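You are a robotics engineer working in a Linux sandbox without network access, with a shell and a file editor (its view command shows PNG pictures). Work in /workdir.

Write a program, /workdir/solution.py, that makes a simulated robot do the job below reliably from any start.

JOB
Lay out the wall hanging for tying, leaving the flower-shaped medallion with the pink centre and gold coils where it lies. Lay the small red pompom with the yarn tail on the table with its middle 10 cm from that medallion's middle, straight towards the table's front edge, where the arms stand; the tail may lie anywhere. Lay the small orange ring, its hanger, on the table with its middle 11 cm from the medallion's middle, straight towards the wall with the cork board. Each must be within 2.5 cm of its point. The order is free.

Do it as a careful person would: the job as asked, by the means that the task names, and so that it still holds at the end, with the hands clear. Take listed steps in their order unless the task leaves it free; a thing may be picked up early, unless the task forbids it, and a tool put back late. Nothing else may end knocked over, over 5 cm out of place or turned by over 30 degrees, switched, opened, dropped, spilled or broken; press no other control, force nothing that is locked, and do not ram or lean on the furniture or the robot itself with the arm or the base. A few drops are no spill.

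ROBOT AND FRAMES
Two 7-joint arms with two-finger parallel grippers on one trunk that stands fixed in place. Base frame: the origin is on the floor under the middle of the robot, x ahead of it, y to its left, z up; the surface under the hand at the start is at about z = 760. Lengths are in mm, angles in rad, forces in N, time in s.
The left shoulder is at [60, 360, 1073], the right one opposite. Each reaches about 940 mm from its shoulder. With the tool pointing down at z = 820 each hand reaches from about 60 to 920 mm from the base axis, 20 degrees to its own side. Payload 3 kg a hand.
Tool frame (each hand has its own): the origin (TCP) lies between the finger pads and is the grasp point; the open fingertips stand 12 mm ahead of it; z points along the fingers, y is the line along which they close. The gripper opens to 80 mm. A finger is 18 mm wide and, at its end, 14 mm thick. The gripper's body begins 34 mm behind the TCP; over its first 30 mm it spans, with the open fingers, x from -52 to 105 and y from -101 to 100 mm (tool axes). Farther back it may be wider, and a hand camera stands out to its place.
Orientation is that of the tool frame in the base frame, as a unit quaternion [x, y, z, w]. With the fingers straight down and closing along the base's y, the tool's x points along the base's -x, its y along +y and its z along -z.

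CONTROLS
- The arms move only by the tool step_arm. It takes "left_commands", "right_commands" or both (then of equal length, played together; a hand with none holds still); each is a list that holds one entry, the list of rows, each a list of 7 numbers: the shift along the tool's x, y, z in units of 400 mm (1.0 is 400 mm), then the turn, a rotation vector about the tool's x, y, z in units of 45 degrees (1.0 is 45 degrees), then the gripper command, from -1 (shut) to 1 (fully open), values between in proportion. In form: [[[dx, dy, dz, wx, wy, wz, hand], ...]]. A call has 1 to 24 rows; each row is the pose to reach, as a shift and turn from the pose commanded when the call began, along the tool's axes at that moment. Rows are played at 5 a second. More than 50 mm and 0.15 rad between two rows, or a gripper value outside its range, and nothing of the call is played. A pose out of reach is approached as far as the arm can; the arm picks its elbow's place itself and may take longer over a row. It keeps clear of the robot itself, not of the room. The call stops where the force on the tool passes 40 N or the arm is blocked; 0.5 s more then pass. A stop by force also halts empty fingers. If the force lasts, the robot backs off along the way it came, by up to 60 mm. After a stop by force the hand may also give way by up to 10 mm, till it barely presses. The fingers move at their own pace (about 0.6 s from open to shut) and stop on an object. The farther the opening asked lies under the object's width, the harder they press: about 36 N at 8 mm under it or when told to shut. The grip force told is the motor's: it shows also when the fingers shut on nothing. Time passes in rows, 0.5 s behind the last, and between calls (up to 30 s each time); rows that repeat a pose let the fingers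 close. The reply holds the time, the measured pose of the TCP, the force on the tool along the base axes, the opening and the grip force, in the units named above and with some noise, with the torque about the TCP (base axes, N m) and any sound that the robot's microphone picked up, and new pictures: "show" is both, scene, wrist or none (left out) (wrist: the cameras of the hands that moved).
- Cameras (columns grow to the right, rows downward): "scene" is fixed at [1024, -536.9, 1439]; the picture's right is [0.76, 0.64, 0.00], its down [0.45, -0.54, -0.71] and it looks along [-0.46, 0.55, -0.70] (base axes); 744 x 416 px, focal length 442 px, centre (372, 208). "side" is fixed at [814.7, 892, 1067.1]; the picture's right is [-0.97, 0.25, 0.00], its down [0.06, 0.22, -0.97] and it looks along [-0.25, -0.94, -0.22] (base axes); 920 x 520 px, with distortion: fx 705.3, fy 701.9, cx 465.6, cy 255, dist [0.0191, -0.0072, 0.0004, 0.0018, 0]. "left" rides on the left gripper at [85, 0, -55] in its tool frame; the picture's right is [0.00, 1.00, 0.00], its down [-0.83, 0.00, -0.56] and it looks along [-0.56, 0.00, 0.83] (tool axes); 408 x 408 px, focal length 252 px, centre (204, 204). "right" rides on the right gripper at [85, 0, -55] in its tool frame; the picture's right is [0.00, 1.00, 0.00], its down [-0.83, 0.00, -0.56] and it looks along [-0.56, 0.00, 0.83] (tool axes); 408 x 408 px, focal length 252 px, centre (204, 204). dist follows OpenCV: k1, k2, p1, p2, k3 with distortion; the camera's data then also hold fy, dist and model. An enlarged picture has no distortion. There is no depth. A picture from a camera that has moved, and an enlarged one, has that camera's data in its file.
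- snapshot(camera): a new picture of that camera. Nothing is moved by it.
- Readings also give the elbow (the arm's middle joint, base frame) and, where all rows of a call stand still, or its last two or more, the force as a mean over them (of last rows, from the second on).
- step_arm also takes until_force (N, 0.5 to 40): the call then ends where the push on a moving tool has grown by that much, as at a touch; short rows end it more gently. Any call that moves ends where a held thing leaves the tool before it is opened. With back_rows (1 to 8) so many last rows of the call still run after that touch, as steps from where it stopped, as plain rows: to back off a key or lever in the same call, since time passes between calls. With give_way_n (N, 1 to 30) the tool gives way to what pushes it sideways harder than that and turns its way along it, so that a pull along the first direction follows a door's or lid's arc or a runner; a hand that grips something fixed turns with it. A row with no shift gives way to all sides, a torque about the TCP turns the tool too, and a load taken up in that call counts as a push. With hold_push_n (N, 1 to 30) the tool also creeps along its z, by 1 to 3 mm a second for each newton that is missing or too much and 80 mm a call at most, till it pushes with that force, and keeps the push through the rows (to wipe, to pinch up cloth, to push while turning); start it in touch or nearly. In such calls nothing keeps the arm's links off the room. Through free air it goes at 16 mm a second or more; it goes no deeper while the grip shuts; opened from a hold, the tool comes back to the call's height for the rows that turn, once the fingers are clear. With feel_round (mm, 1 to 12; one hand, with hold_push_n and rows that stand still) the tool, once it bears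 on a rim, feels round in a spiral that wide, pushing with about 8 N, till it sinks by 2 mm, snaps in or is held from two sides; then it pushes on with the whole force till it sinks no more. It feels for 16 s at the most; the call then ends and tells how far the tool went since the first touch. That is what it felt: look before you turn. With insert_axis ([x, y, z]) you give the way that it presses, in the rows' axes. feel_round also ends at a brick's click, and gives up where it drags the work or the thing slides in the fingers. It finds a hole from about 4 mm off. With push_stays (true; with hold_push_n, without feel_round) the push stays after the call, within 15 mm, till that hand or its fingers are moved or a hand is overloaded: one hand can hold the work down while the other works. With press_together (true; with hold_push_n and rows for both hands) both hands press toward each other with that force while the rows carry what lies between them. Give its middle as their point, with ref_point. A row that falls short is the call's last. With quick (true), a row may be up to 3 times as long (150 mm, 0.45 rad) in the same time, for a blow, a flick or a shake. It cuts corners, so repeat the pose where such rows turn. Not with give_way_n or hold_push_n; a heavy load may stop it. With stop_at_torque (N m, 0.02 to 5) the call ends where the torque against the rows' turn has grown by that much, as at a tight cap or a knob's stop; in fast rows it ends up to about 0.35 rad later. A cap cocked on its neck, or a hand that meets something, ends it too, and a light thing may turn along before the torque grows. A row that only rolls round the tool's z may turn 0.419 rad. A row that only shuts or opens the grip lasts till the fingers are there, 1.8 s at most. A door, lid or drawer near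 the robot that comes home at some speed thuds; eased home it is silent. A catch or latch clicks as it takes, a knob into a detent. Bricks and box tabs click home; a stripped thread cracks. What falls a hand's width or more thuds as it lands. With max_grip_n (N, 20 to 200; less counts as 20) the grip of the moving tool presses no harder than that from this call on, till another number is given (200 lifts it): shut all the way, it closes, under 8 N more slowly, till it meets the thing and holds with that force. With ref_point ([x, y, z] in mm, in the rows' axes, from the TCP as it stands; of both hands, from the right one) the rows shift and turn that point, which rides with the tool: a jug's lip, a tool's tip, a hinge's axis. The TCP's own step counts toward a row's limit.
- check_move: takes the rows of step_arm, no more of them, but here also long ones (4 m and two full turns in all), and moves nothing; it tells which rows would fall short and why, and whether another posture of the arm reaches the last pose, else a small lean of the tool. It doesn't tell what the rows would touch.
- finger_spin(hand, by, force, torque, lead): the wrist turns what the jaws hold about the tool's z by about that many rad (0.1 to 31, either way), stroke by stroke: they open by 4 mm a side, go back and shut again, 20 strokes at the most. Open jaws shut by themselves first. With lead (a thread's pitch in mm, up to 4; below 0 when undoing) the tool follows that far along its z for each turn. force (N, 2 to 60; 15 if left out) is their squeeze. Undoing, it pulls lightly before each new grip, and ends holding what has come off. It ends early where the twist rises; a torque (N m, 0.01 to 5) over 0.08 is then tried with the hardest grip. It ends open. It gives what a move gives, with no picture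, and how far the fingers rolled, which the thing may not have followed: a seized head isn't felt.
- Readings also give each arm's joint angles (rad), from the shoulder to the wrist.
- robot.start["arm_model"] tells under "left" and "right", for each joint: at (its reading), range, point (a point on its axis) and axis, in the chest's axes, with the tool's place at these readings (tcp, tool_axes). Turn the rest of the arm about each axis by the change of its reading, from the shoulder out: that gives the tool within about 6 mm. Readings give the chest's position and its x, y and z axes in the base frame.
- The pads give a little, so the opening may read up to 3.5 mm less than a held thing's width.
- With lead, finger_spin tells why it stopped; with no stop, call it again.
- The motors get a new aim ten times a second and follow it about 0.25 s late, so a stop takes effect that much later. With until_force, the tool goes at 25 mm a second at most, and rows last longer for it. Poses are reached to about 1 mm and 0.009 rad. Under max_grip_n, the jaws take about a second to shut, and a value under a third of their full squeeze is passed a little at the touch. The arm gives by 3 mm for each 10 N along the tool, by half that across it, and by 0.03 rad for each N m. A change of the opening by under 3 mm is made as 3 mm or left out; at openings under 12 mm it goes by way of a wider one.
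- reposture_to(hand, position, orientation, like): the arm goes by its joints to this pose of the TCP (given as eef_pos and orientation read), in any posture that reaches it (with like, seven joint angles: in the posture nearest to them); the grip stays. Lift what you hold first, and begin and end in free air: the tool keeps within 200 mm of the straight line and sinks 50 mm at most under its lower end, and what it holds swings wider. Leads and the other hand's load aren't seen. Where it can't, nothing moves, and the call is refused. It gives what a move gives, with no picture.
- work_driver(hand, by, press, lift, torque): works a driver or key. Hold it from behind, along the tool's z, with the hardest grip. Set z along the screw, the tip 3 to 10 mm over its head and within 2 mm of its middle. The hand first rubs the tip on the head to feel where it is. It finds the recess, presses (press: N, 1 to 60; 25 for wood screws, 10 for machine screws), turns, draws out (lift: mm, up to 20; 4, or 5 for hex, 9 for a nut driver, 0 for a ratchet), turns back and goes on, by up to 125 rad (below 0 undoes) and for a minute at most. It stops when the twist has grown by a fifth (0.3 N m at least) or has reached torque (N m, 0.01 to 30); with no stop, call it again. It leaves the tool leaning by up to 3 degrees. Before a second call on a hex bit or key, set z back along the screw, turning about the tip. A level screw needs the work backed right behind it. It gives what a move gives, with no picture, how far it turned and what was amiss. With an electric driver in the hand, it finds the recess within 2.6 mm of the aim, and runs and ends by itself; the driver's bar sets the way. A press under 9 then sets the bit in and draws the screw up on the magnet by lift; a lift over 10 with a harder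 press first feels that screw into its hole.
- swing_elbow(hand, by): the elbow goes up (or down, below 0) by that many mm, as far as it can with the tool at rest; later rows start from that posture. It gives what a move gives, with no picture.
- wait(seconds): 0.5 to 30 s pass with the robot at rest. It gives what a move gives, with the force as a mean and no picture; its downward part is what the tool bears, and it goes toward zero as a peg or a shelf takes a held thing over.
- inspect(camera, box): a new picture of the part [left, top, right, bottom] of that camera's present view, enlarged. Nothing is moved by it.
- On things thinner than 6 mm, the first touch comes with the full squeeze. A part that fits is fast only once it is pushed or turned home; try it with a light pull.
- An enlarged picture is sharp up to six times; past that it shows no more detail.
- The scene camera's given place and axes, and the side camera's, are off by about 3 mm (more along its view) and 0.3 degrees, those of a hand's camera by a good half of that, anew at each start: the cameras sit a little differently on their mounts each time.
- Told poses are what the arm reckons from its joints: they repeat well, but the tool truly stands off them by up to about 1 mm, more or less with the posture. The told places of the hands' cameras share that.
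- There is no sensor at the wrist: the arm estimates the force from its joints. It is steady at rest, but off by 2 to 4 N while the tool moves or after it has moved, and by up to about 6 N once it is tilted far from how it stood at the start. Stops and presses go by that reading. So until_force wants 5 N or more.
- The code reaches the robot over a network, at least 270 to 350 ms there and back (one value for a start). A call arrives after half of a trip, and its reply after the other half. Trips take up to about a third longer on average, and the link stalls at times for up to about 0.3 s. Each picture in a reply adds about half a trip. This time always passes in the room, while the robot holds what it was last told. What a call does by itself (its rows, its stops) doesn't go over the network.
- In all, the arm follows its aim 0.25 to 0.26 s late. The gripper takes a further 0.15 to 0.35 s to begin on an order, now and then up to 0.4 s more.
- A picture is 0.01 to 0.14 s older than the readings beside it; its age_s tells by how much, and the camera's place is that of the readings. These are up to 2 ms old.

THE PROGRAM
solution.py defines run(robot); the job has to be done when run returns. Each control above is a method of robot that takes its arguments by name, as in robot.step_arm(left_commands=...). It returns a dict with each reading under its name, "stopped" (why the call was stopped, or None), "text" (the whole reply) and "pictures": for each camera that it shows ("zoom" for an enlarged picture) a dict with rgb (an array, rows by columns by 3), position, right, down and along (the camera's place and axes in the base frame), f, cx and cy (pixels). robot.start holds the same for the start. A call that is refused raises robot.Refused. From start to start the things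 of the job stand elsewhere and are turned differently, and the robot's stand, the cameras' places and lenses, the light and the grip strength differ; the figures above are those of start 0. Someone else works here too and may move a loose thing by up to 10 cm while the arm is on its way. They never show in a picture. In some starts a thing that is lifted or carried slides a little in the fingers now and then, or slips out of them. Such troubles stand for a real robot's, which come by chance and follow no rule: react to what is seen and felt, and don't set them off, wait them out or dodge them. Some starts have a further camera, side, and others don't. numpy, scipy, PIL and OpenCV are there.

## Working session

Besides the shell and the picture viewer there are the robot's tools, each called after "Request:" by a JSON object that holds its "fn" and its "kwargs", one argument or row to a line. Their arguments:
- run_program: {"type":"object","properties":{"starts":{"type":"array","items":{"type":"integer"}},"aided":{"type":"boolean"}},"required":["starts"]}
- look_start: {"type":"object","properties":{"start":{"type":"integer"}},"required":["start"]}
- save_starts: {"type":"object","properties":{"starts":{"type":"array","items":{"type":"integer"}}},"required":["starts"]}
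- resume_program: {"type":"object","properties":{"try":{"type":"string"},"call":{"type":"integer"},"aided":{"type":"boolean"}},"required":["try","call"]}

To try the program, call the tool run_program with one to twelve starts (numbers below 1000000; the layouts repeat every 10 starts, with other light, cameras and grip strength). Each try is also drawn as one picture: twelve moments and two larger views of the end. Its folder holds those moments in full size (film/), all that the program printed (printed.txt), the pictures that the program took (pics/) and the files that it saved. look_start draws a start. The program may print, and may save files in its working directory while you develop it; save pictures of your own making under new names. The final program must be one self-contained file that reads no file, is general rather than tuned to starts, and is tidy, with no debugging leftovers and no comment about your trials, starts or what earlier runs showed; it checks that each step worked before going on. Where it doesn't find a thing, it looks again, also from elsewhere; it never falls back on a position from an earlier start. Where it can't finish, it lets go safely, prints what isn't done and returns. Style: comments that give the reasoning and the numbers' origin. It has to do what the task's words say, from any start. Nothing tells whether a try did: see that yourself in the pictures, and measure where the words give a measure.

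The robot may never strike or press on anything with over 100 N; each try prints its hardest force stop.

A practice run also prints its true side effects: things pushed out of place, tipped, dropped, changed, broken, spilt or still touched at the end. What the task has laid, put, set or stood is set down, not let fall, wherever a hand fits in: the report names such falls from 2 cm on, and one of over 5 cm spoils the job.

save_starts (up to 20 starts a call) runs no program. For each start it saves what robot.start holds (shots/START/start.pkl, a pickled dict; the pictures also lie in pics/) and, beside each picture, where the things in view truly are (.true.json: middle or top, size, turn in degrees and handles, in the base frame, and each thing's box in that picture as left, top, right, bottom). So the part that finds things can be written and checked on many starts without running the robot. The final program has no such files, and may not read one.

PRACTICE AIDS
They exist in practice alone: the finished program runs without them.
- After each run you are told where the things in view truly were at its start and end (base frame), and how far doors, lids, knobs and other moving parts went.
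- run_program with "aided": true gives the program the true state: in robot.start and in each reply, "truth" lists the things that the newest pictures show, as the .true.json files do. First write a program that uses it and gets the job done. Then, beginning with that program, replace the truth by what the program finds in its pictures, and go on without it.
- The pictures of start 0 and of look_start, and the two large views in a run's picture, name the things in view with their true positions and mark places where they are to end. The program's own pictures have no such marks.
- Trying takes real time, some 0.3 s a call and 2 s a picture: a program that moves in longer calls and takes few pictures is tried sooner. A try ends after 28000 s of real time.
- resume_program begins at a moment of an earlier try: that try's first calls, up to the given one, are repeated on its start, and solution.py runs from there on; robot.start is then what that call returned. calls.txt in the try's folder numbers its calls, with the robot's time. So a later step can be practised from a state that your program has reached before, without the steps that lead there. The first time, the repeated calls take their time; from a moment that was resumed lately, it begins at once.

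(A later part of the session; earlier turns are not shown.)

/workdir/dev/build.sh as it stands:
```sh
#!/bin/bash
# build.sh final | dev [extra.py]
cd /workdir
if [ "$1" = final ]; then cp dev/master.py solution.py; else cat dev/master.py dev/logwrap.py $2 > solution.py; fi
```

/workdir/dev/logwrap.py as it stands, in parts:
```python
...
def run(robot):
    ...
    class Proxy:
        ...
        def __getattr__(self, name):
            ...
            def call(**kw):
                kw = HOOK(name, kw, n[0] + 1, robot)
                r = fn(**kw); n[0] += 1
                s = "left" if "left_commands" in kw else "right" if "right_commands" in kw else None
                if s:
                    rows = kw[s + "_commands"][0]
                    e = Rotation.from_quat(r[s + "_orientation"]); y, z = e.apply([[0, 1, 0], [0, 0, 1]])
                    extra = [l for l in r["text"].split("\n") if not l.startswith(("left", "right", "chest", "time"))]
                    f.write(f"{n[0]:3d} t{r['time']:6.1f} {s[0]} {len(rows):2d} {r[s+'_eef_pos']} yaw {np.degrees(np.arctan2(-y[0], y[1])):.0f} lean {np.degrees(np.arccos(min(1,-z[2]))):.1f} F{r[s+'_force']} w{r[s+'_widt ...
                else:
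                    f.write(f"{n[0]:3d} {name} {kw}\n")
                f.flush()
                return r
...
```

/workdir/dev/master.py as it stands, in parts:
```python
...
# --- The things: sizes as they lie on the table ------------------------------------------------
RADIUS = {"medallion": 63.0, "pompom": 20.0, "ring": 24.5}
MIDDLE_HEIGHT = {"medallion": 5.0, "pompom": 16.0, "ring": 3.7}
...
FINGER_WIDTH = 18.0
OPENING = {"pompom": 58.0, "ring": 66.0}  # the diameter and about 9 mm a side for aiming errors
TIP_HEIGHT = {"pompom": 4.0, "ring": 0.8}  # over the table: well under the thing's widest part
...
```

View /workdir/runs/007_start8/film.png

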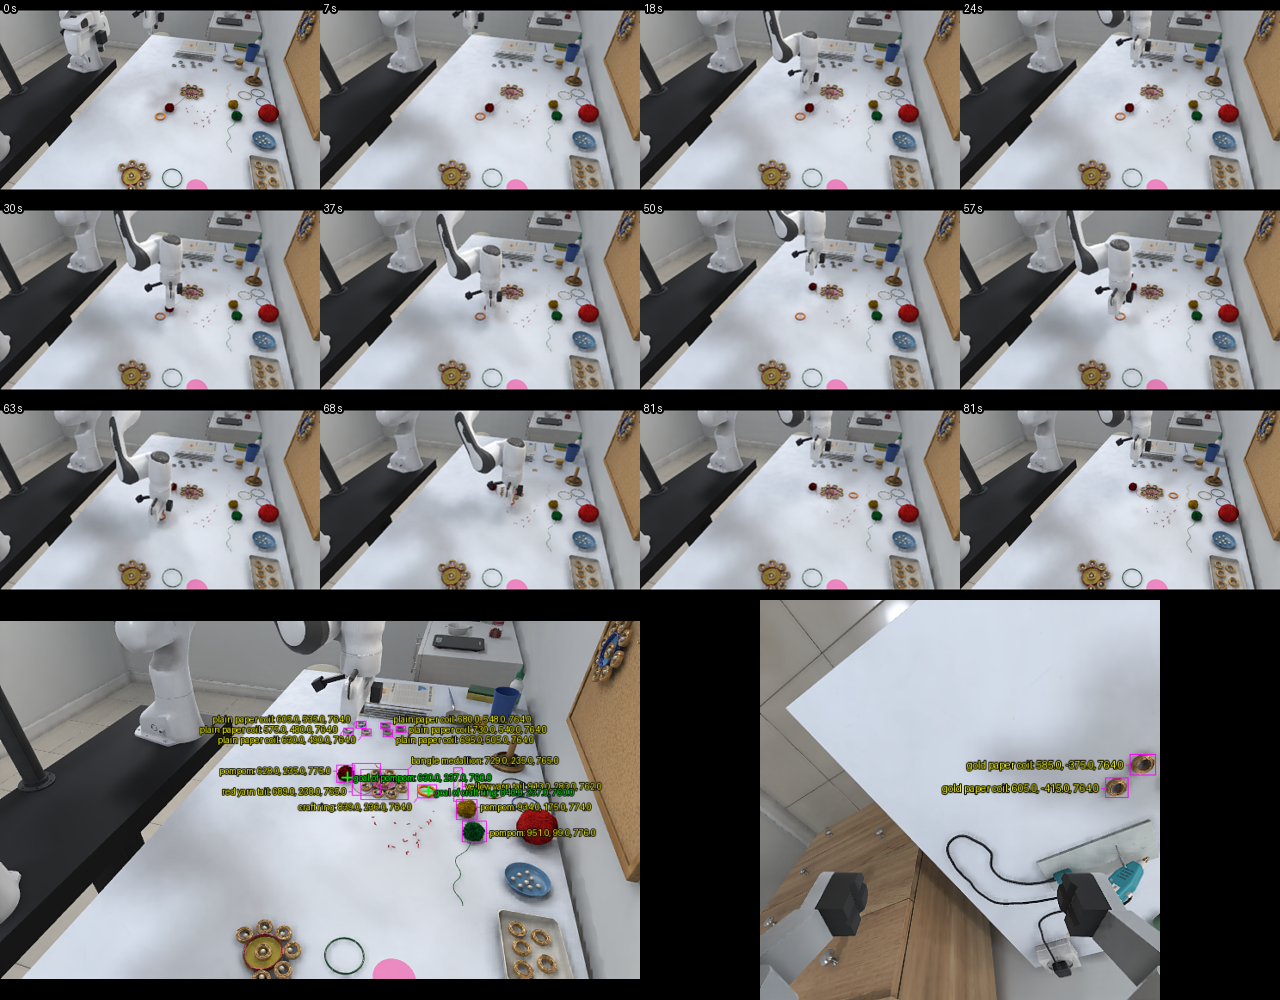

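```bash
cd /workdir; sed -i 's/"pompom": 20.0, "ring": 24.5/"pompom": 21.0, "ring": 24.5/; s/about 9 mm a side/8 mm a side/' dev/master.py; dev/build.sh dev
```

```text
(no output)
```

Request:
{"fn": "run_program", "kwargs": {
  "starts": [100,101,102,103,104,105]
}}

```text
start 100: the program ran to its end; ended at 85 s after 29 calls; force stops 0; side effects: none; picture: runs/008_start100/film.png
truly, at the start (base frame, mm): pompom middle [654.0, 16.0, 775.0]; craft table top [705.0, 50.0, 760.0], turned -90.0 degrees; craft ring middle [575.0, -229.0, 764.0], turned -20.0 degrees; plain paper coil middle [575.0, 430.0, 764.0], turned 62.0 degrees; half-made medallion middle [621.0, -345.0, 765.0], turned -90.0 degrees; plain paper coil middle [630.0, 440.0, 764.0], turned -20.0 degrees; red yarn tail middle [696.0, 155.0, 765.0]; gold paper coil middle [585.0, -425.0, 764.0], turned -10.0 degrees; plain paper coil middle [605.0, 485.0, 764.0], turned -157.0 degrees; bangle medallion middle [729.0, 185.0, 765.0], turned -90.0 degrees; gold paper coil middle [605.0, -465.0, 764.0], turned -42.0 degrees; plain paper coil middle [695.0, 455.0, 764.0], turned 3.0 degrees; glass bangle middle [750.0, -310.0, 762.0], turned -25.0 degrees; plain paper coil middle [680.0, 498.0, 764.0], turned -24.0 degrees; plain paper coil middle [730.0, 490.0, 764.0], turned -3.0 degrees
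truly, at the end (base frame, mm): pompom middle [625.0, 181.0, 775.0]; craft table top [705.0, 50.0, 760.0], turned -90.0 degrees; craft ring middle [839.0, 184.0, 764.0], turned -13.0 degrees; red yarn tail middle [682.0, 186.0, 765.0]; bangle medallion middle [729.0, 185.0, 765.0], turned -90.0 degrees; plain paper coil middle [630.0, 440.0, 764.0], turned -20.0 degrees; plain paper coil middle [575.0, 430.0, 764.0], turned 62.0 degrees; yellow yarn tail middle [913.0, 233.0, 762.0]; plain paper coil middle [695.0, 455.0, 764.0], turned 3.0 degrees; pompom middle [934.0, 125.0, 774.0]; plain paper coil middle [605.0, 485.0, 764.0], turned -157.0 degrees; gold paper coil middle [605.0, -465.0, 764.0], turned -42.0 degrees; gold paper coil middle [585.0, -425.0, 764.0], turned -10.0 degrees; plain paper coil middle [680.0, 498.0, 764.0], turned -24.0 degrees; plain paper coil middle [730.0, 490.0, 764.0], turned -3.0 degrees; pompom middle [951.0, 49.0, 776.0]
truly, parts that move: hot glue stick slides from 0 (shut) to 55 (open) mm: 0 at the start, 0 to 0 on the way, 0 at the end; glue gun switch slides from 0 (shut) to 7 (open) mm: 0 at the start, 0 to 0 on the way, 0 at the end; glue gun trigger turns from 0 (shut) to 17 (open) degrees: -0 at the start, -0 to -0 on the way, -0 at the end
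The pompom lies 5 mm from its point.
The pompom lies 6 mm from its point.
The ring lies 3 mm from its point.
Done: the pompom and the ring lie on their points.

start 101: the program ran to its end; ended at 84 s after 29 calls; force stops 1, the hardest at 40 N; side effects: none; picture: runs/008_start101/film.png
truly, at the start (base frame, mm): pompom middle [654.0, 116.0, 775.0]; craft table top [705.0, 150.0, 760.0], turned -90.0 degrees; craft ring middle [663.0, 33.0, 764.0], turned 126.0 degrees; half-made medallion middle [621.0, -245.0, 765.0], turned -90.0 degrees; plain paper coil middle [575.0, 530.0, 764.0], turned 62.0 degrees; gold paper coil middle [585.0, -325.0, 764.0], turned -10.0 degrees; plain paper coil middle [630.0, 540.0, 764.0], turned -20.0 degrees; plain paper coil middle [605.0, 585.0, 764.0], turned -157.0 degrees; glass bangle middle [750.0, -210.0, 762.0], turned -25.0 degrees; gold paper coil middle [605.0, -365.0, 764.0], turned -42.0 degrees; plain paper coil middle [695.0, 555.0, 764.0], turned 3.0 degrees; red yarn tail middle [696.0, 255.0, 765.0]; plain paper coil middle [680.0, 598.0, 764.0], turned -24.0 degrees; bangle medallion middle [730.0, 285.0, 765.0], turned -90.0 degrees; newspaper tube middle [666.0, 652.0, 763.0], turned 0.0 degrees; plain paper coil middle [730.0, 590.0, 764.0], turned -3.0 degrees
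truly, at the end (base frame, mm): pompom middle [627.0, 283.0, 775.0]; craft table top [705.0, 150.0, 760.0], turned -90.0 degrees; craft ring middle [840.0, 292.0, 764.0], turned 124.0 degrees; red yarn tail middle [683.0, 287.0, 765.0]; bangle medallion middle [730.0, 285.0, 765.0], turned -90.0 degrees; plain paper coil middle [630.0, 540.0, 764.0], turned -20.0 degrees; plain paper coil middle [575.0, 530.0, 764.0], turned 62.0 degrees; yellow yarn tail middle [914.0, 333.0, 762.0]; plain paper coil middle [695.0, 555.0, 764.0], turned 3.0 degrees; pompom middle [934.0, 225.0, 774.0]; plain paper coil middle [605.0, 585.0, 764.0], turned -157.0 degrees; plain paper coil middle [680.0, 598.0, 764.0], turned -24.0 degrees; plain paper coil middle [730.0, 590.0, 764.0], turned -3.0 degrees; pompom middle [951.0, 149.0, 776.0]; glass bangle middle [992.0, 335.0, 762.0], turned -84.0 degrees; gold paper coil middle [605.0, -365.0, 764.0], turned -42.0 degrees
truly, parts that move: hot glue stick slides from 0 (shut) to 55 (open) mm: 0 at the start, 0 to 0 on the way, 0 at the end
The pompom lies 4 mm from its point.
The pompom lies 4 mm from its point.
The ring lies 8 mm from its point.
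Done: the pompom and the ring lie on their points.

start 102: the program ran to its end; ended at 82 s after 28 calls; force stops 0; side effects: none; picture: runs/008_start102/film.png
truly, at the start (base frame, mm): pompom middle [604.0, -34.0, 775.0]; craft table top [655.0, 0.0, 760.0], turned -90.0 degrees; craft ring middle [657.0, -127.0, 764.0], turned 62.0 degrees; plain paper coil middle [525.0, 380.0, 764.0], turned 62.0 degrees; plain paper coil middle [580.0, 390.0, 764.0], turned -20.0 degrees; plain paper coil middle [555.0, 435.0, 764.0], turned -157.0 degrees; plain paper coil middle [645.0, 405.0, 764.0], turned 3.0 degrees; red yarn tail middle [646.0, 105.0, 765.0]; bangle medallion middle [679.0, 135.0, 765.0], turned -90.0 degrees; plain paper coil middle [630.0, 448.0, 764.0], turned -24.0 degrees; plain paper coil middle [680.0, 440.0, 764.0], turned -3.0 degrees; newspaper tube middle [616.0, 502.0, 763.0], turned 0.0 degrees; newspaper tube middle [621.0, 519.0, 763.0], turned 0.0 degrees; half-made medallion middle [571.0, -395.0, 765.0], turned -90.0 degrees; newspaper tube middle [628.0, 537.0, 763.0], turned 0.0 degrees; glass bangle middle [700.0, -360.0, 762.0], turned -25.0 degrees
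truly, at the end (base frame, mm): pompom middle [577.0, 130.0, 776.0]; craft table top [655.0, 0.0, 760.0], turned -90.0 degrees; craft ring middle [788.0, 135.0, 764.0], turned 60.0 degrees; red yarn tail middle [632.0, 136.0, 765.0]; bangle medallion middle [679.0, 135.0, 765.0], turned -90.0 degrees; yarn trimming middle [760.0, -59.0, 761.0], turned -90.0 degrees; plain paper coil middle [580.0, 390.0, 764.0], turned -20.0 degrees; plain paper coil middle [525.0, 380.0, 764.0], turned 62.0 degrees; gold paper coil middle [535.0, -475.0, 764.0], turned -10.0 degrees; gold paper coil middle [555.0, -515.0, 764.0], turned -42.0 degrees; yellow yarn tail middle [863.0, 183.0, 762.0]; plain paper coil middle [645.0, 405.0, 764.0], turned 3.0 degrees; pompom middle [884.0, 75.0, 774.0]; plain paper coil middle [555.0, 435.0, 764.0], turned -157.0 degrees; plain paper coil middle [630.0, 448.0, 764.0], turned -24.0 degrees; plain paper coil middle [680.0, 440.0, 764.0], turned -3.0 degrees
The pompom lies 5 mm from its point.
The pompom lies 4 mm from its point.
The ring lies 1 mm from its point.
Done: the pompom and the ring lie on their points.

start 103: the program ran to its end; ended at 83 s after 29 calls; force stops 0; side effects: none; picture: runs/008_start103/film.png
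truly, at the start (base frame, mm): pompom middle [604.0, 66.0, 775.0]; craft table top [655.0, 100.0, 760.0], turned -90.0 degrees; craft ring middle [485.0, 103.0, 764.0], turned 3.0 degrees; plain paper coil middle [525.0, 480.0, 764.0], turned 62.0 degrees; plain paper coil middle [580.0, 490.0, 764.0], turned -20.0 degrees; plain paper coil middle [555.0, 535.0, 764.0], turned -157.0 degrees; red yarn tail middle [646.0, 205.0, 765.0]; bangle medallion middle [679.0, 235.0, 765.0], turned -90.0 degrees; half-made medallion middle [571.0, -295.0, 765.0], turned -90.0 degrees; plain paper coil middle [645.0, 505.0, 764.0], turned 3.0 degrees; plain paper coil middle [630.0, 548.0, 764.0], turned -23.0 degrees; glass bangle middle [700.0, -260.0, 762.0], turned -25.0 degrees; plain paper coil middle [680.0, 540.0, 764.0], turned -3.0 degrees; newspaper tube middle [616.0, 602.0, 763.0], turned 0.0 degrees; gold paper coil middle [535.0, -375.0, 764.0], turned -10.0 degrees; newspaper tube middle [621.0, 620.0, 763.0], turned 0.0 degrees
truly, at the end (base frame, mm): pompom middle [575.0, 233.0, 776.0]; craft table top [655.0, 100.0, 760.0], turned -90.0 degrees; craft ring middle [789.0, 236.0, 764.0], turned 1.0 degrees; red yarn tail middle [631.0, 235.0, 765.0]; bangle medallion middle [679.0, 235.0, 765.0], turned -90.0 degrees; plain paper coil middle [580.0, 490.0, 764.0], turned -20.0 degrees; plain paper coil middle [525.0, 480.0, 764.0], turned 62.0 degrees; yellow yarn tail middle [863.0, 283.0, 762.0]; plain paper coil middle [645.0, 505.0, 764.0], turned 3.0 degrees; pompom middle [884.0, 175.0, 774.0]; gold paper coil middle [555.0, -415.0, 764.0], turned -42.0 degrees; plain paper coil middle [555.0, 535.0, 764.0], turned -157.0 degrees; hot glue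 stick middle [700.0, -546.0, 864.0], slid to 0.0 (shut 0.0, open 55.0); gold paper coil middle [535.0, -375.0, 764.0], turned -10.0 degrees; plain paper coil middle [630.0, 548.0, 764.0], turned -23.0 degrees; plain paper coil middle [680.0, 540.0, 764.0], turned -3.0 degrees
truly, parts that move: hot glue stick slides from 0 (shut) to 55 (open) mm: 0 at the start, 0 to 0 on the way, 0 at the end
The pompom lies 5 mm from its point.
The pompom lies 5 mm from its point.
The ring lies 2 mm from its point.
Done: the pompom and the ring lie on their points.

start 104: the program ran to its end; ended at 83 s after 29 calls; force stops 0; side effects: none; picture: runs/008_start104/film.png
truly, at the start (base frame, mm): pompom middle [604.0, 66.0, 775.0]; craft table top [655.0, 100.0, 760.0], turned -90.0 degrees; craft ring middle [608.0, -29.0, 764.0], turned -68.0 degrees; plain paper coil middle [525.0, 480.0, 764.0], turned 62.0 degrees; half-made medallion middle [571.0, -295.0, 765.0], turned -90.0 degrees; plain paper coil middle [580.0, 490.0, 764.0], turned -20.0 degrees; plain paper coil middle [555.0, 535.0, 764.0], turned -157.0 degrees; red yarn tail middle [646.0, 205.0, 765.0]; glass bangle middle [700.0, -260.0, 762.0], turned -25.0 degrees; bangle medallion middle [680.0, 235.0, 765.0], turned -90.0 degrees; plain paper coil middle [645.0, 505.0, 764.0], turned 3.0 degrees; gold paper coil middle [535.0, -375.0, 764.0], turned -10.0 degrees; plain paper coil middle [630.0, 548.0, 764.0], turned -24.0 degrees; plain paper coil middle [680.0, 540.0, 764.0], turned -3.0 degrees; gold paper coil middle [555.0, -415.0, 764.0], turned -42.0 degrees; newspaper tube middle [616.0, 602.0, 763.0], turned 0.0 degrees
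truly, at the end (base frame, mm): pompom middle [578.0, 232.0, 776.0]; craft table top [655.0, 100.0, 760.0], turned -90.0 degrees; craft ring middle [789.0, 235.0, 764.0], turned -69.0 degrees; red yarn tail middle [632.0, 236.0, 765.0]; bangle medallion middle [680.0, 235.0, 765.0], turned -90.0 degrees; plain paper coil middle [580.0, 490.0, 764.0], turned -20.0 degrees; plain paper coil middle [525.0, 480.0, 764.0], turned 62.0 degrees; yellow yarn tail middle [864.0, 283.0, 762.0]; plain paper coil middle [645.0, 505.0, 764.0], turned 3.0 degrees; pompom middle [884.0, 175.0, 774.0]; gold paper coil middle [555.0, -415.0, 764.0], turned -42.0 degrees; hot glue stick middle [700.0, -547.0, 864.0], slid to 0.0 (shut 0.0, open 55.0); gold paper coil middle [535.0, -375.0, 764.0], turned -10.0 degrees; plain paper coil middle [680.0, 540.0, 764.0], turned -3.0 degrees; pompom middle [901.0, 99.0, 776.0]; glue gun switch middle [700.0, -466.0, 844.0], slid to 0.0 (shut 0.0, open 7.0)
truly, parts that move: hot glue stick slides from 0 (shut) to 55 (open) mm: 0 at the start, 0 to 0 on the way, 0 at the end; glue gun switch slides from 0 (shut) to 7 (open) mm: 0 at the start, 0 to 0 on the way, 0 at the end
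The pompom lies 4 mm from its point.
The pompom lies 3 mm from its point.
The ring lies 2 mm from its point.
Done: the pompom and the ring lie on their points.

start 105: the program ran to its end; ended at 87 s after 29 calls; force stops 0; side effects: none; picture: runs/008_start105/film.png
truly, at the start (base frame, mm): pompom middle [604.0, 66.0, 775.0]; craft table top [655.0, 100.0, 760.0], turned -90.0 degrees; craft ring middle [621.0, -61.0, 764.0], turned 54.0 degrees; plain paper coil middle [525.0, 480.0, 764.0], turned 62.0 degrees; plain paper coil middle [580.0, 490.0, 764.0], turned -20.0 degrees; plain paper coil middle [645.0, 505.0, 764.0], turned 3.0 degrees; plain paper coil middle [555.0, 535.0, 764.0], turned -157.0 degrees; plain paper coil middle [630.0, 548.0, 764.0], turned -24.0 degrees; bangle medallion middle [680.0, 235.0, 765.0], turned -90.0 degrees; plain paper coil middle [680.0, 540.0, 764.0], turned -3.0 degrees; red yarn tail middle [646.0, 205.0, 765.0]; newspaper tube middle [616.0, 602.0, 763.0], turned 0.0 degrees; half-made medallion middle [571.0, -295.0, 765.0], turned -90.0 degrees; newspaper tube middle [621.0, 619.0, 763.0], turned 0.0 degrees; newspaper tube middle [628.0, 637.0, 763.0], turned 0.0 degrees; newspaper tube middle [619.0, 654.0, 763.0], turned 1.0 degrees
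truly, at the end (base frame, mm): pompom middle [579.0, 234.0, 776.0]; craft table top [655.0, 100.0, 760.0], turned -90.0 degrees; craft ring middle [790.0, 227.0, 764.0], turned 54.0 degrees; red yarn tail middle [633.0, 237.0, 765.0]; bangle medallion middle [680.0, 235.0, 765.0], turned -90.0 degrees; plain paper coil middle [580.0, 490.0, 764.0], turned -20.0 degrees; plain paper coil middle [525.0, 480.0, 764.0], turned 62.0 degrees; yellow yarn tail middle [864.0, 283.0, 762.0]; plain paper coil middle [645.0, 505.0, 764.0], turned 3.0 degrees; pompom middle [884.0, 175.0, 774.0]; gold paper coil middle [555.0, -415.0, 764.0], turned -42.0 degrees; plain paper coil middle [555.0, 535.0, 764.0], turned -157.0 degrees; hot glue stick middle [700.0, -547.0, 864.0], slid to 0.0 (shut 0.0, open 55.0); gold paper coil middle [535.0, -375.0, 764.0], turned -10.0 degrees; plain paper coil middle [630.0, 548.0, 764.0], turned -24.0 degrees; plain paper coil middle [680.0, 540.0, 764.0], turned -3.0 degrees
truly, parts that move: hot glue stick slides from 0 (shut) to 55 (open) mm: 0 at the start, 0 to 0 on the way, 0 at the end; glue gun switch slides from 0 (shut) to 7 (open) mm: 0 at the start, 0 to 0 on the way, 0 at the end
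The pompom lies 1 mm from its point.
The pompom lies 1 mm from its point.
The ring lies 8 mm from its point.
Done: the pompom and the ring lie on their points.
```

```bash
cd /workdir; cut -c1-260 runs/008_start101/log.txt; echo; tail -12 runs/008_start105/log.txt | cut -c1-200; grep -h -B1 -A1 "U .*[a-z]" runs/008_start10[0234]/log.txt | cut -c1-230
```

```text
  1 t   7.3 r 20 [389.2, -560.2, 1032.2] yaw -31 lean 0.3 F[-0.8, -0.1, -1.3] w80.0    
  2 t  10.3 l 11 [646.7, 276.8, 941.8] yaw -0 lean 0.0 F[-0.3, 0.4, 0.5] w80.0  wrist  
  3 t  12.6 l  6 [603.4, 286.4, 816.9] yaw -0 lean 0.0 F[-1.1, 0.1, -0.1] w80.0    
  4 t  15.4 l 10 [602.6, 286.6, 787.1] yaw -0 lean 0.0 F[0.7, -0.2, 0.8] w80.0 U   
  5 t  18.3 l 20 [602.9, 286.9, 772.8] yaw -0 lean 0.0 F[-0.7, 0.0, 0.2] w80.0 U  stopped in row 11 (left hand): the force on the tool passed its limit at 40 N (the readings are from after the stop); the commanded pose is now the measured one stops so far: 1, 
  6 t  19.8 l  3 [602.9, 286.9, 772.9] yaw -0 lean 0.0 F[-0.6, -0.1, 0.3] w80.0    stops so far: 1, the hardest at 40 N
  7 t  22.6 l 10 [603.2, 286.5, 883.0] yaw -0 lean 0.0 F[0.3, -0.4, -0.5] w80.0    stops so far: 1, the hardest at 40 N
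  8 t  24.2 l  4 [651.0, 287.7, 943.2] yaw -0 lean 0.0 F[-0.4, 0.1, -0.8] w80.0  wrist  stops so far: 1, the hardest at 40 N
  9 t  26.9 l  8 [660.0, 120.7, 881.7] yaw -22 lean 0.1 F[-0.4, 0.7, 0.6] w80.0  wrist  stops so far: 1, the hardest at 40 N
 10 t  29.4 l  8 [656.7, 118.1, 818.1] yaw -52 lean 0.3 F[0.3, -0.1, 1.3] w60.1  wrist  stops so far: 1, the hardest at 40 N
 11 t  33.2 l 14 [658.4, 115.3, 776.7] yaw -52 lean 0.4 F[-0.4, -0.2, 0.5] w57.0 U   stops so far: 1, the hardest at 40 N
 12 t  37.9 l  3 [658.5, 115.3, 777.1] yaw -52 lean 0.5 F[-0.3, -0.2, 0.7] w6.5    stops so far: 1, the hardest at 40 N
 13 t  39.5 l  4 [658.7, 115.2, 796.8] yaw -52 lean 0.0 F[-0.2, -0.4, -0.6] w6.5    stops so far: 1, the hardest at 40 N
 14 t  43.3 l 15 [631.9, 286.5, 796.9] yaw -0 lean 0.1 F[0.6, -0.3, 0.6] w6.5    stops so far: 1, the hardest at 40 N
 15 t  45.7 l  8 [631.9, 286.3, 777.0] yaw -0 lean 0.1 F[0.7, -1.3, 1.7] w6.5 U   stops so far: 1, the hardest at 40 N
 16 t  47.9 l  3 [631.9, 286.4, 775.9] yaw -0 lean 0.1 F[-0.4, -0.1, 0.7] w58.0    stops so far: 1, the hardest at 40 N
 17 t  50.7 l 10 [632.1, 286.6, 883.1] yaw -0 lean 0.0 F[0.9, -0.8, 0.2] w58.0    stops so far: 1, the hardest at 40 N
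 18 t  52.3 l  4 [650.9, 286.4, 942.9] yaw -0 lean 0.0 F[0.3, -0.3, -0.8] w80.0  wrist  stops so far: 1, the hardest at 40 N
    >> The pompom lies 4 mm from its point.
 19 t  55.6 l 11 [668.2, 35.5, 883.0] yaw -28 lean 0.4 F[-0.7, 0.3, -0.8] w80.0  wrist  stops so far: 1, the hardest at 40 N
 20 t  58.8 l  8 [665.9, 34.1, 817.9] yaw 2 lean 0.2 F[0.8, -0.4, 0.4] w65.1  wrist  stops so far: 1, the hardest at 40 N
 21 t  62.8 l 15 [665.0, 34.0, 773.8] yaw 2 lean 0.3 F[-0.6, -1.2, 0.9] w65.1 U   stops so far: 1, the hardest at 40 N
 22 t  65.4 l  3 [665.0, 33.9, 773.9] yaw 2 lean 0.3 F[-0.7, -1.2, 1.1] w47.4    stops so far: 1, the hardest at 40 N
 23 t  67.0 l  4 [665.1, 34.6, 793.7] yaw 2 lean 0.4 F[0.0, -0.3, -0.9] w47.4    stops so far: 1, the hardest at 40 N
 24 t  70.5 l 13 [754.0, 161.5, 793.5] yaw 1 lean 0.2 F[-0.2, -0.8, -0.3] w47.4    stops so far: 1, the hardest at 40 N
 25 t  73.9 l 13 [841.8, 286.7, 793.7] yaw -0 lean 0.1 F[-0.1, 0.7, 0.0] w47.4    stops so far: 1, the hardest at 40 N
 26 t  76.3 l  8 [841.8, 286.2, 774.4] yaw -0 lean 0.0 F[1.1, -0.5, 1.4] w47.4 U   stops so far: 1, the hardest at 40 N
 27 t  78.1 l  3 [841.8, 286.4, 773.5] yaw -0 lean 0.0 F[0.7, -0.3, 1.4] w66.3    stops so far: 1, the hardest at 40 N
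 28 t  80.9 l 10 [841.1, 286.6, 883.5] yaw -0 lean 0.0 F[-0.1, 0.3, -1.3] w66.3    stops so far: 1, the hardest at 40 N
 29 t  83.5 l  9 [651.3, 287.3, 941.8] yaw -0 lean 0.0 F[0.0, 0.8, 0.2] w80.0  wrist  stops so far: 1, the hardest at 40 N
    >> The pompom lies 4 mm from its point.
    >> The ring lies 8 mm from its point.
    >> Done: the pompom and the ring lie on their points.

 21 t  64.7 l 15 [623.4, -60.4, 773.9] yaw -1 lean 0.3 F[-0.1, 1.0, -0.2] w66.1 U   
 22 t  67.1 l  3 [623.4, -60.4, 774.1] yaw -1 lean 0.3 F[0.0, 1.1, 0.1] w47.2    
 23 t  68.9 l  4 [623.2, -60.5, 793.4] yaw -1 lean 0.3 F[-0.3, 1.1, 0.0] w47.2    
 24 t  72.6 l 14 [707.1, 87.9, 793.5] yaw -0 lean 0.6 F[-3.1, 1.3, -0.5] w47.2    
 25 t  76.2 l 14 [792.5, 234.9, 793.8] yaw -0 lean 0.2 F[-3.0, 0.8, 0.2] w47.2    
 26 t  78.7 l  8 [792.3, 234.7, 774.1] yaw -0 lean 0.3 F[-2.0, -0.4, 2.9] w47.2 U   
 27 t  80.6 l  3 [792.1, 234.6, 773.3] yaw -0 lean 0.1 F[-2.5, -0.8, 0.7] w66.1    
 28 t  83.5 l 10 [792.7, 235.2, 883.2] yaw -0 lean 0.4 F[-0.3, -0.5, -0.5] w66.3    
 29 t  86.2 l  9 [601.8, 234.7, 942.0] yaw -0 lean 0.2 F[-0.3, 0.7, -0.7] w80.0  wrist  
    >> The pompom lies 1 mm from its point.
    >> The ring lies 8 mm from its point.
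    >> Done: the pompom and the ring lie on their points.
  4 t  14.4 l 10 [603.4, 186.1, 786.8] yaw -0 lean 0.2 F[-0.7, 1.6, 0.8] w79.9 U   
  5 t  17.6 l 19 [603.8, 185.9, 771.6] yaw -0 lean 0.1 F[0.0, 1.2, 0.9] w79.9 U  stopped in row 12 (left hand): the force on the tool changed by as much as was asked; the commanded pose now lies on the row's line, as far along as 
  6 t  19.1 l  3 [603.9, 185.8, 771.6] yaw -0 lean 0.2 F[0.0, 0.8, 1.5] w79.9    
--
  4 t  14.5 l 11 [561.6, 118.5, 786.7] yaw 0 lean 0.1 F[1.5, -1.9, 1.2] w79.9 U   
  5 t  17.7 l 19 [561.9, 117.6, 772.5] yaw 0 lean 0.1 F[2.6, -3.1, 0.9] w79.9 U  stopped in row 12 (left hand): the force on the tool changed by as much as was asked; the commanded pose now lies on the row's line, as far along as 
  6 t  19.2 l  3 [562.0, 117.4, 772.5] yaw 0 lean 0.1 F[2.3, -3.3, 0.6] w79.9    
--
  4 t  15.7 l 11 [560.7, 218.9, 787.2] yaw -0 lean 0.1 F[-1.0, -1.2, 2.0] w79.9 U   
  5 t  18.9 l 20 [560.5, 219.0, 772.6] yaw -0 lean 0.4 F[-1.2, -0.5, 1.2] w79.9 U  stopped in row 12 (left hand): the force on the tool changed by as much as was asked; the commanded pose now lies on the row's line, as far along a
  6 t  20.3 l  3 [560.6, 219.0, 772.7] yaw -0 lean 0.4 F[-1.3, -0.6, 1.1] w79.9    
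--
  4 t  14.7 l 11 [556.8, 231.5, 787.1] yaw -0 lean 0.0 F[-0.4, -1.8, -1.1] w80.0 U   
  5 t  17.9 l 20 [556.7, 231.3, 772.3] yaw -0 lean 0.0 F[-1.5, -0.8, -1.5] w80.0 U  stopped in row 12 (left hand): the force on the tool changed by as much as was asked; the commanded pose now lies on the row's line, as far along 
  6 t  19.4 l  3 [556.7, 231.2, 772.3] yaw -0 lean 0.0 F[-1.5, -0.8, -1.4] w80.0    
```

```bash
cd /workdir; python3 - <<'E'
s=open('dev/logwrap.py').read()
s=s.replace("""                else:
                    f.write(f"{n[0]:3d} {name} {kw}""","""                    for t in r.get("truth") or []:
                        if "centre" in t and t["name"] in ("craft ring", "pompom") and norm(np.array(t["centre"][:2]) - r[s + "_eef_pos"][:2]) < 60:
                            f.write(f"          {t['name']} {t['centre']} tilt {t.get('tilt')} {t.get('foot_top_z')}\\n")
                else:
                    f.write(f"{n[0]:3d} {name} {kw}""").replace('("left", "right", "chest", "time")','("left", "right", "chest", "time", "stops so far")')
open('dev/logwrap.py','w').write(s)
E
dev/build.sh dev
```

```text
(no output)
```

Request:
{"fn": "resume_program", "kwargs": {
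  "try": "008_start105",
  "call": 25,
  "aided": true
}}

```text
start 105: the program crashed; ended at 76 s after 0 calls; force stops 0; side effects: craft ring orange is still touched; picture: runs/009_start105/film.png
truly, at the start (base frame, mm): pompom middle [604.0, 66.0, 775.0]; craft table top [655.0, 100.0, 760.0], turned -90.0 degrees; craft ring middle [621.0, -61.0, 764.0], turned 54.0 degrees; plain paper coil middle [525.0, 480.0, 764.0], turned 62.0 degrees; plain paper coil middle [580.0, 490.0, 764.0], turned -20.0 degrees; plain paper coil middle [645.0, 505.0, 764.0], turned 3.0 degrees; plain paper coil middle [555.0, 535.0, 764.0], turned -157.0 degrees; plain paper coil middle [630.0, 548.0, 764.0], turned -24.0 degrees; bangle medallion middle [680.0, 235.0, 765.0], turned -90.0 degrees; plain paper coil middle [680.0, 540.0, 764.0], turned -3.0 degrees; red yarn tail middle [646.0, 205.0, 765.0]; newspaper tube middle [616.0, 602.0, 763.0], turned 0.0 degrees; half-made medallion middle [571.0, -295.0, 765.0], turned -90.0 degrees; newspaper tube middle [621.0, 619.0, 763.0], turned 0.0 degrees; newspaper tube middle [628.0, 637.0, 763.0], turned 0.0 degrees; newspaper tube middle [619.0, 654.0, 763.0], turned 1.0 degrees
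truly, at the end (base frame, mm): pompom middle [579.0, 234.0, 776.0]; craft table top [655.0, 100.0, 760.0], turned -90.0 degrees; craft ring middle [790.0, 235.0, 784.0], turned 54.0 degrees; yellow yarn tail middle [864.0, 283.0, 762.0]; pompom middle [884.0, 175.0, 774.0]; bangle medallion middle [680.0, 235.0, 765.0], turned -90.0 degrees; glass bangle middle [942.0, 285.0, 762.0], turned -84.0 degrees; red yarn tail middle [633.0, 237.0, 765.0]; pompom middle [901.0, 99.0, 776.0]; glass bangle middle [1005.0, 325.0, 762.0], turned 44.0 degrees; glass bangle middle [1025.0, 250.0, 762.0], turned 12.0 degrees; ball of yarn middle [1025.0, 130.0, 798.0], turned 30.0 degrees; green yarn tail middle [879.0, -8.0, 762.0]; glass bangle middle [990.0, 430.0, 780.0], turned -36.0 degrees; bangle stand middle [990.0, 430.0, 806.0], turned -90.0 degrees; glass bangle middle [990.0, 430.0, 777.0], turned 143.0 degrees
truly, parts that move: hot glue stick slides from 0 (shut) to 55 (open) mm: 0 at the start, 0 to 0 on the way, 0 at the end; glue gun switch slides from 0 (shut) to 7 (open) mm: 0 at the start, 0 to 0 on the way, 0 at the end
Traceback (most recent call last):
  File "solution.py", line 668, in run
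    _run(Proxy())
    ~~~~^^^^^^^^^
  File "solution.py", line 628, in run
    job.do()
    ~~~~~~^^
  File "solution.py", line 345, in do
    length, heading = max(view.front_edge() for view in views)
                      ~~~^^^^^^^^^^^^^^^^^^^^^^^^^^^^^^^^^^^^^
ValueError: max() iterable argument is empty
```

```bash
cd /workdir; cat > solution.py <<'E'
def run(robot):
    def step(rows,**kw):
        r=robot.step_arm(left_commands=[rows],**kw)
        t=[t for t in r['truth'] if t['name']=='craft ring'][0]
        print(r['left_eef_pos'],r['left_force'],r['left_width'],t['centre'],t['tilt'],t['foot_top_z'])
    import numpy as np
    s=np.linspace(0,1,8)[1:]; e=list(s*s*(3-2*s))+[1]
    step([[0,0,float(20.6*k/400),0,0,0,-1] for k in e],until_force=7)
    step([[0,0,0,0,0,0,66/40-1]]*3,max_grip_n=20)
    step([[0,0,-float(20*k/400),0,0,0,66/40-1] for k in e])
E
```

```text
(no output)
```

Request:
{"fn": "resume_program", "kwargs": {
  "try": "008_start105",
  "call": 25,
  "aided": true
}}

```text
start 105: the program ran to its end; ended at 83 s after 3 calls; force stops 0; side effects: none; picture: runs/010_start105/film.png
truly, at the start (base frame, mm): pompom middle [604.0, 66.0, 775.0]; craft table top [655.0, 100.0, 760.0], turned -90.0 degrees; craft ring middle [621.0, -61.0, 764.0], turned 54.0 degrees; plain paper coil middle [525.0, 480.0, 764.0], turned 62.0 degrees; plain paper coil middle [580.0, 490.0, 764.0], turned -20.0 degrees; plain paper coil middle [645.0, 505.0, 764.0], turned 3.0 degrees; plain paper coil middle [555.0, 535.0, 764.0], turned -157.0 degrees; plain paper coil middle [630.0, 548.0, 764.0], turned -24.0 degrees; bangle medallion middle [680.0, 235.0, 765.0], turned -90.0 degrees; plain paper coil middle [680.0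, 540.0, 764.0], turned -3.0 degrees; red yarn tail middle [646.0, 205.0, 765.0]; newspaper tube middle [616.0, 602.0, 763.0], turned 0.0 degrees; half-made medallion middle [571.0, -295.0, 765.0], turned -90.0 degrees; newspaper tube middle [621.0, 619.0, 763.0], turned 0.0 degrees; newspaper tube middle [628.0, 637.0, 763.0], turned 0.0 degrees; newspaper tube middle [619.0, 654.0, 763.0], turned 1.0 degrees
truly, at the end (base frame, mm): pompom middle [579.0, 234.0, 776.0]; craft table top [655.0, 100.0, 760.0], turned -90.0 degrees; craft ring middle [790.0, 227.0, 764.0], turned 54.0 degrees; yellow yarn tail middle [864.0, 283.0, 762.0]; pompom middle [884.0, 175.0, 774.0]; yarn trimming middle [808.0, 126.0, 761.0], turned -90.0 degrees; bangle medallion middle [680.0, 235.0, 765.0], turned -90.0 degrees; yarn trimming middle [803.0, 116.0, 761.0], turned -90.0 degrees; yarn trimming middle [701.0, 124.0, 761.0], turned -90.0 degrees; yarn trimming middle [730.0, 93.0, 761.0], turned -90.0 degrees; glass bangle middle [942.0, 285.0, 762.0], turned -84.0 degrees; red yarn tail middle [633.0, 237.0, 765.0]; yarn trimming middle [778.0, 69.0, 761.0], turned -90.0 degrees; pompom middle [901.0, 99.0, 776.0]; yarn trimming middle [679.0, 99.0, 761.0], turned -90.0 degrees; yarn trimming middle [687.0, 78.0, 761.0], turned -90.0 degrees
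[792.6, 234.5, 774.0] [-2.7, -0.4, 3.5] 47.2 [790.0, 235.0, 764.0] 0 [760.0, 767.0]
[792.4, 234.5, 773.1] [-2.7, -0.7, 1.0] 66.3 [790.0, 227.0, 764.0] 0 [760.0, 767.0]
[792.3, 235.0, 793.3] [-2.7, 0.4, 0.2] 66.3 [790.0, 227.0, 764.0] 0 [760.0, 767.0]
```

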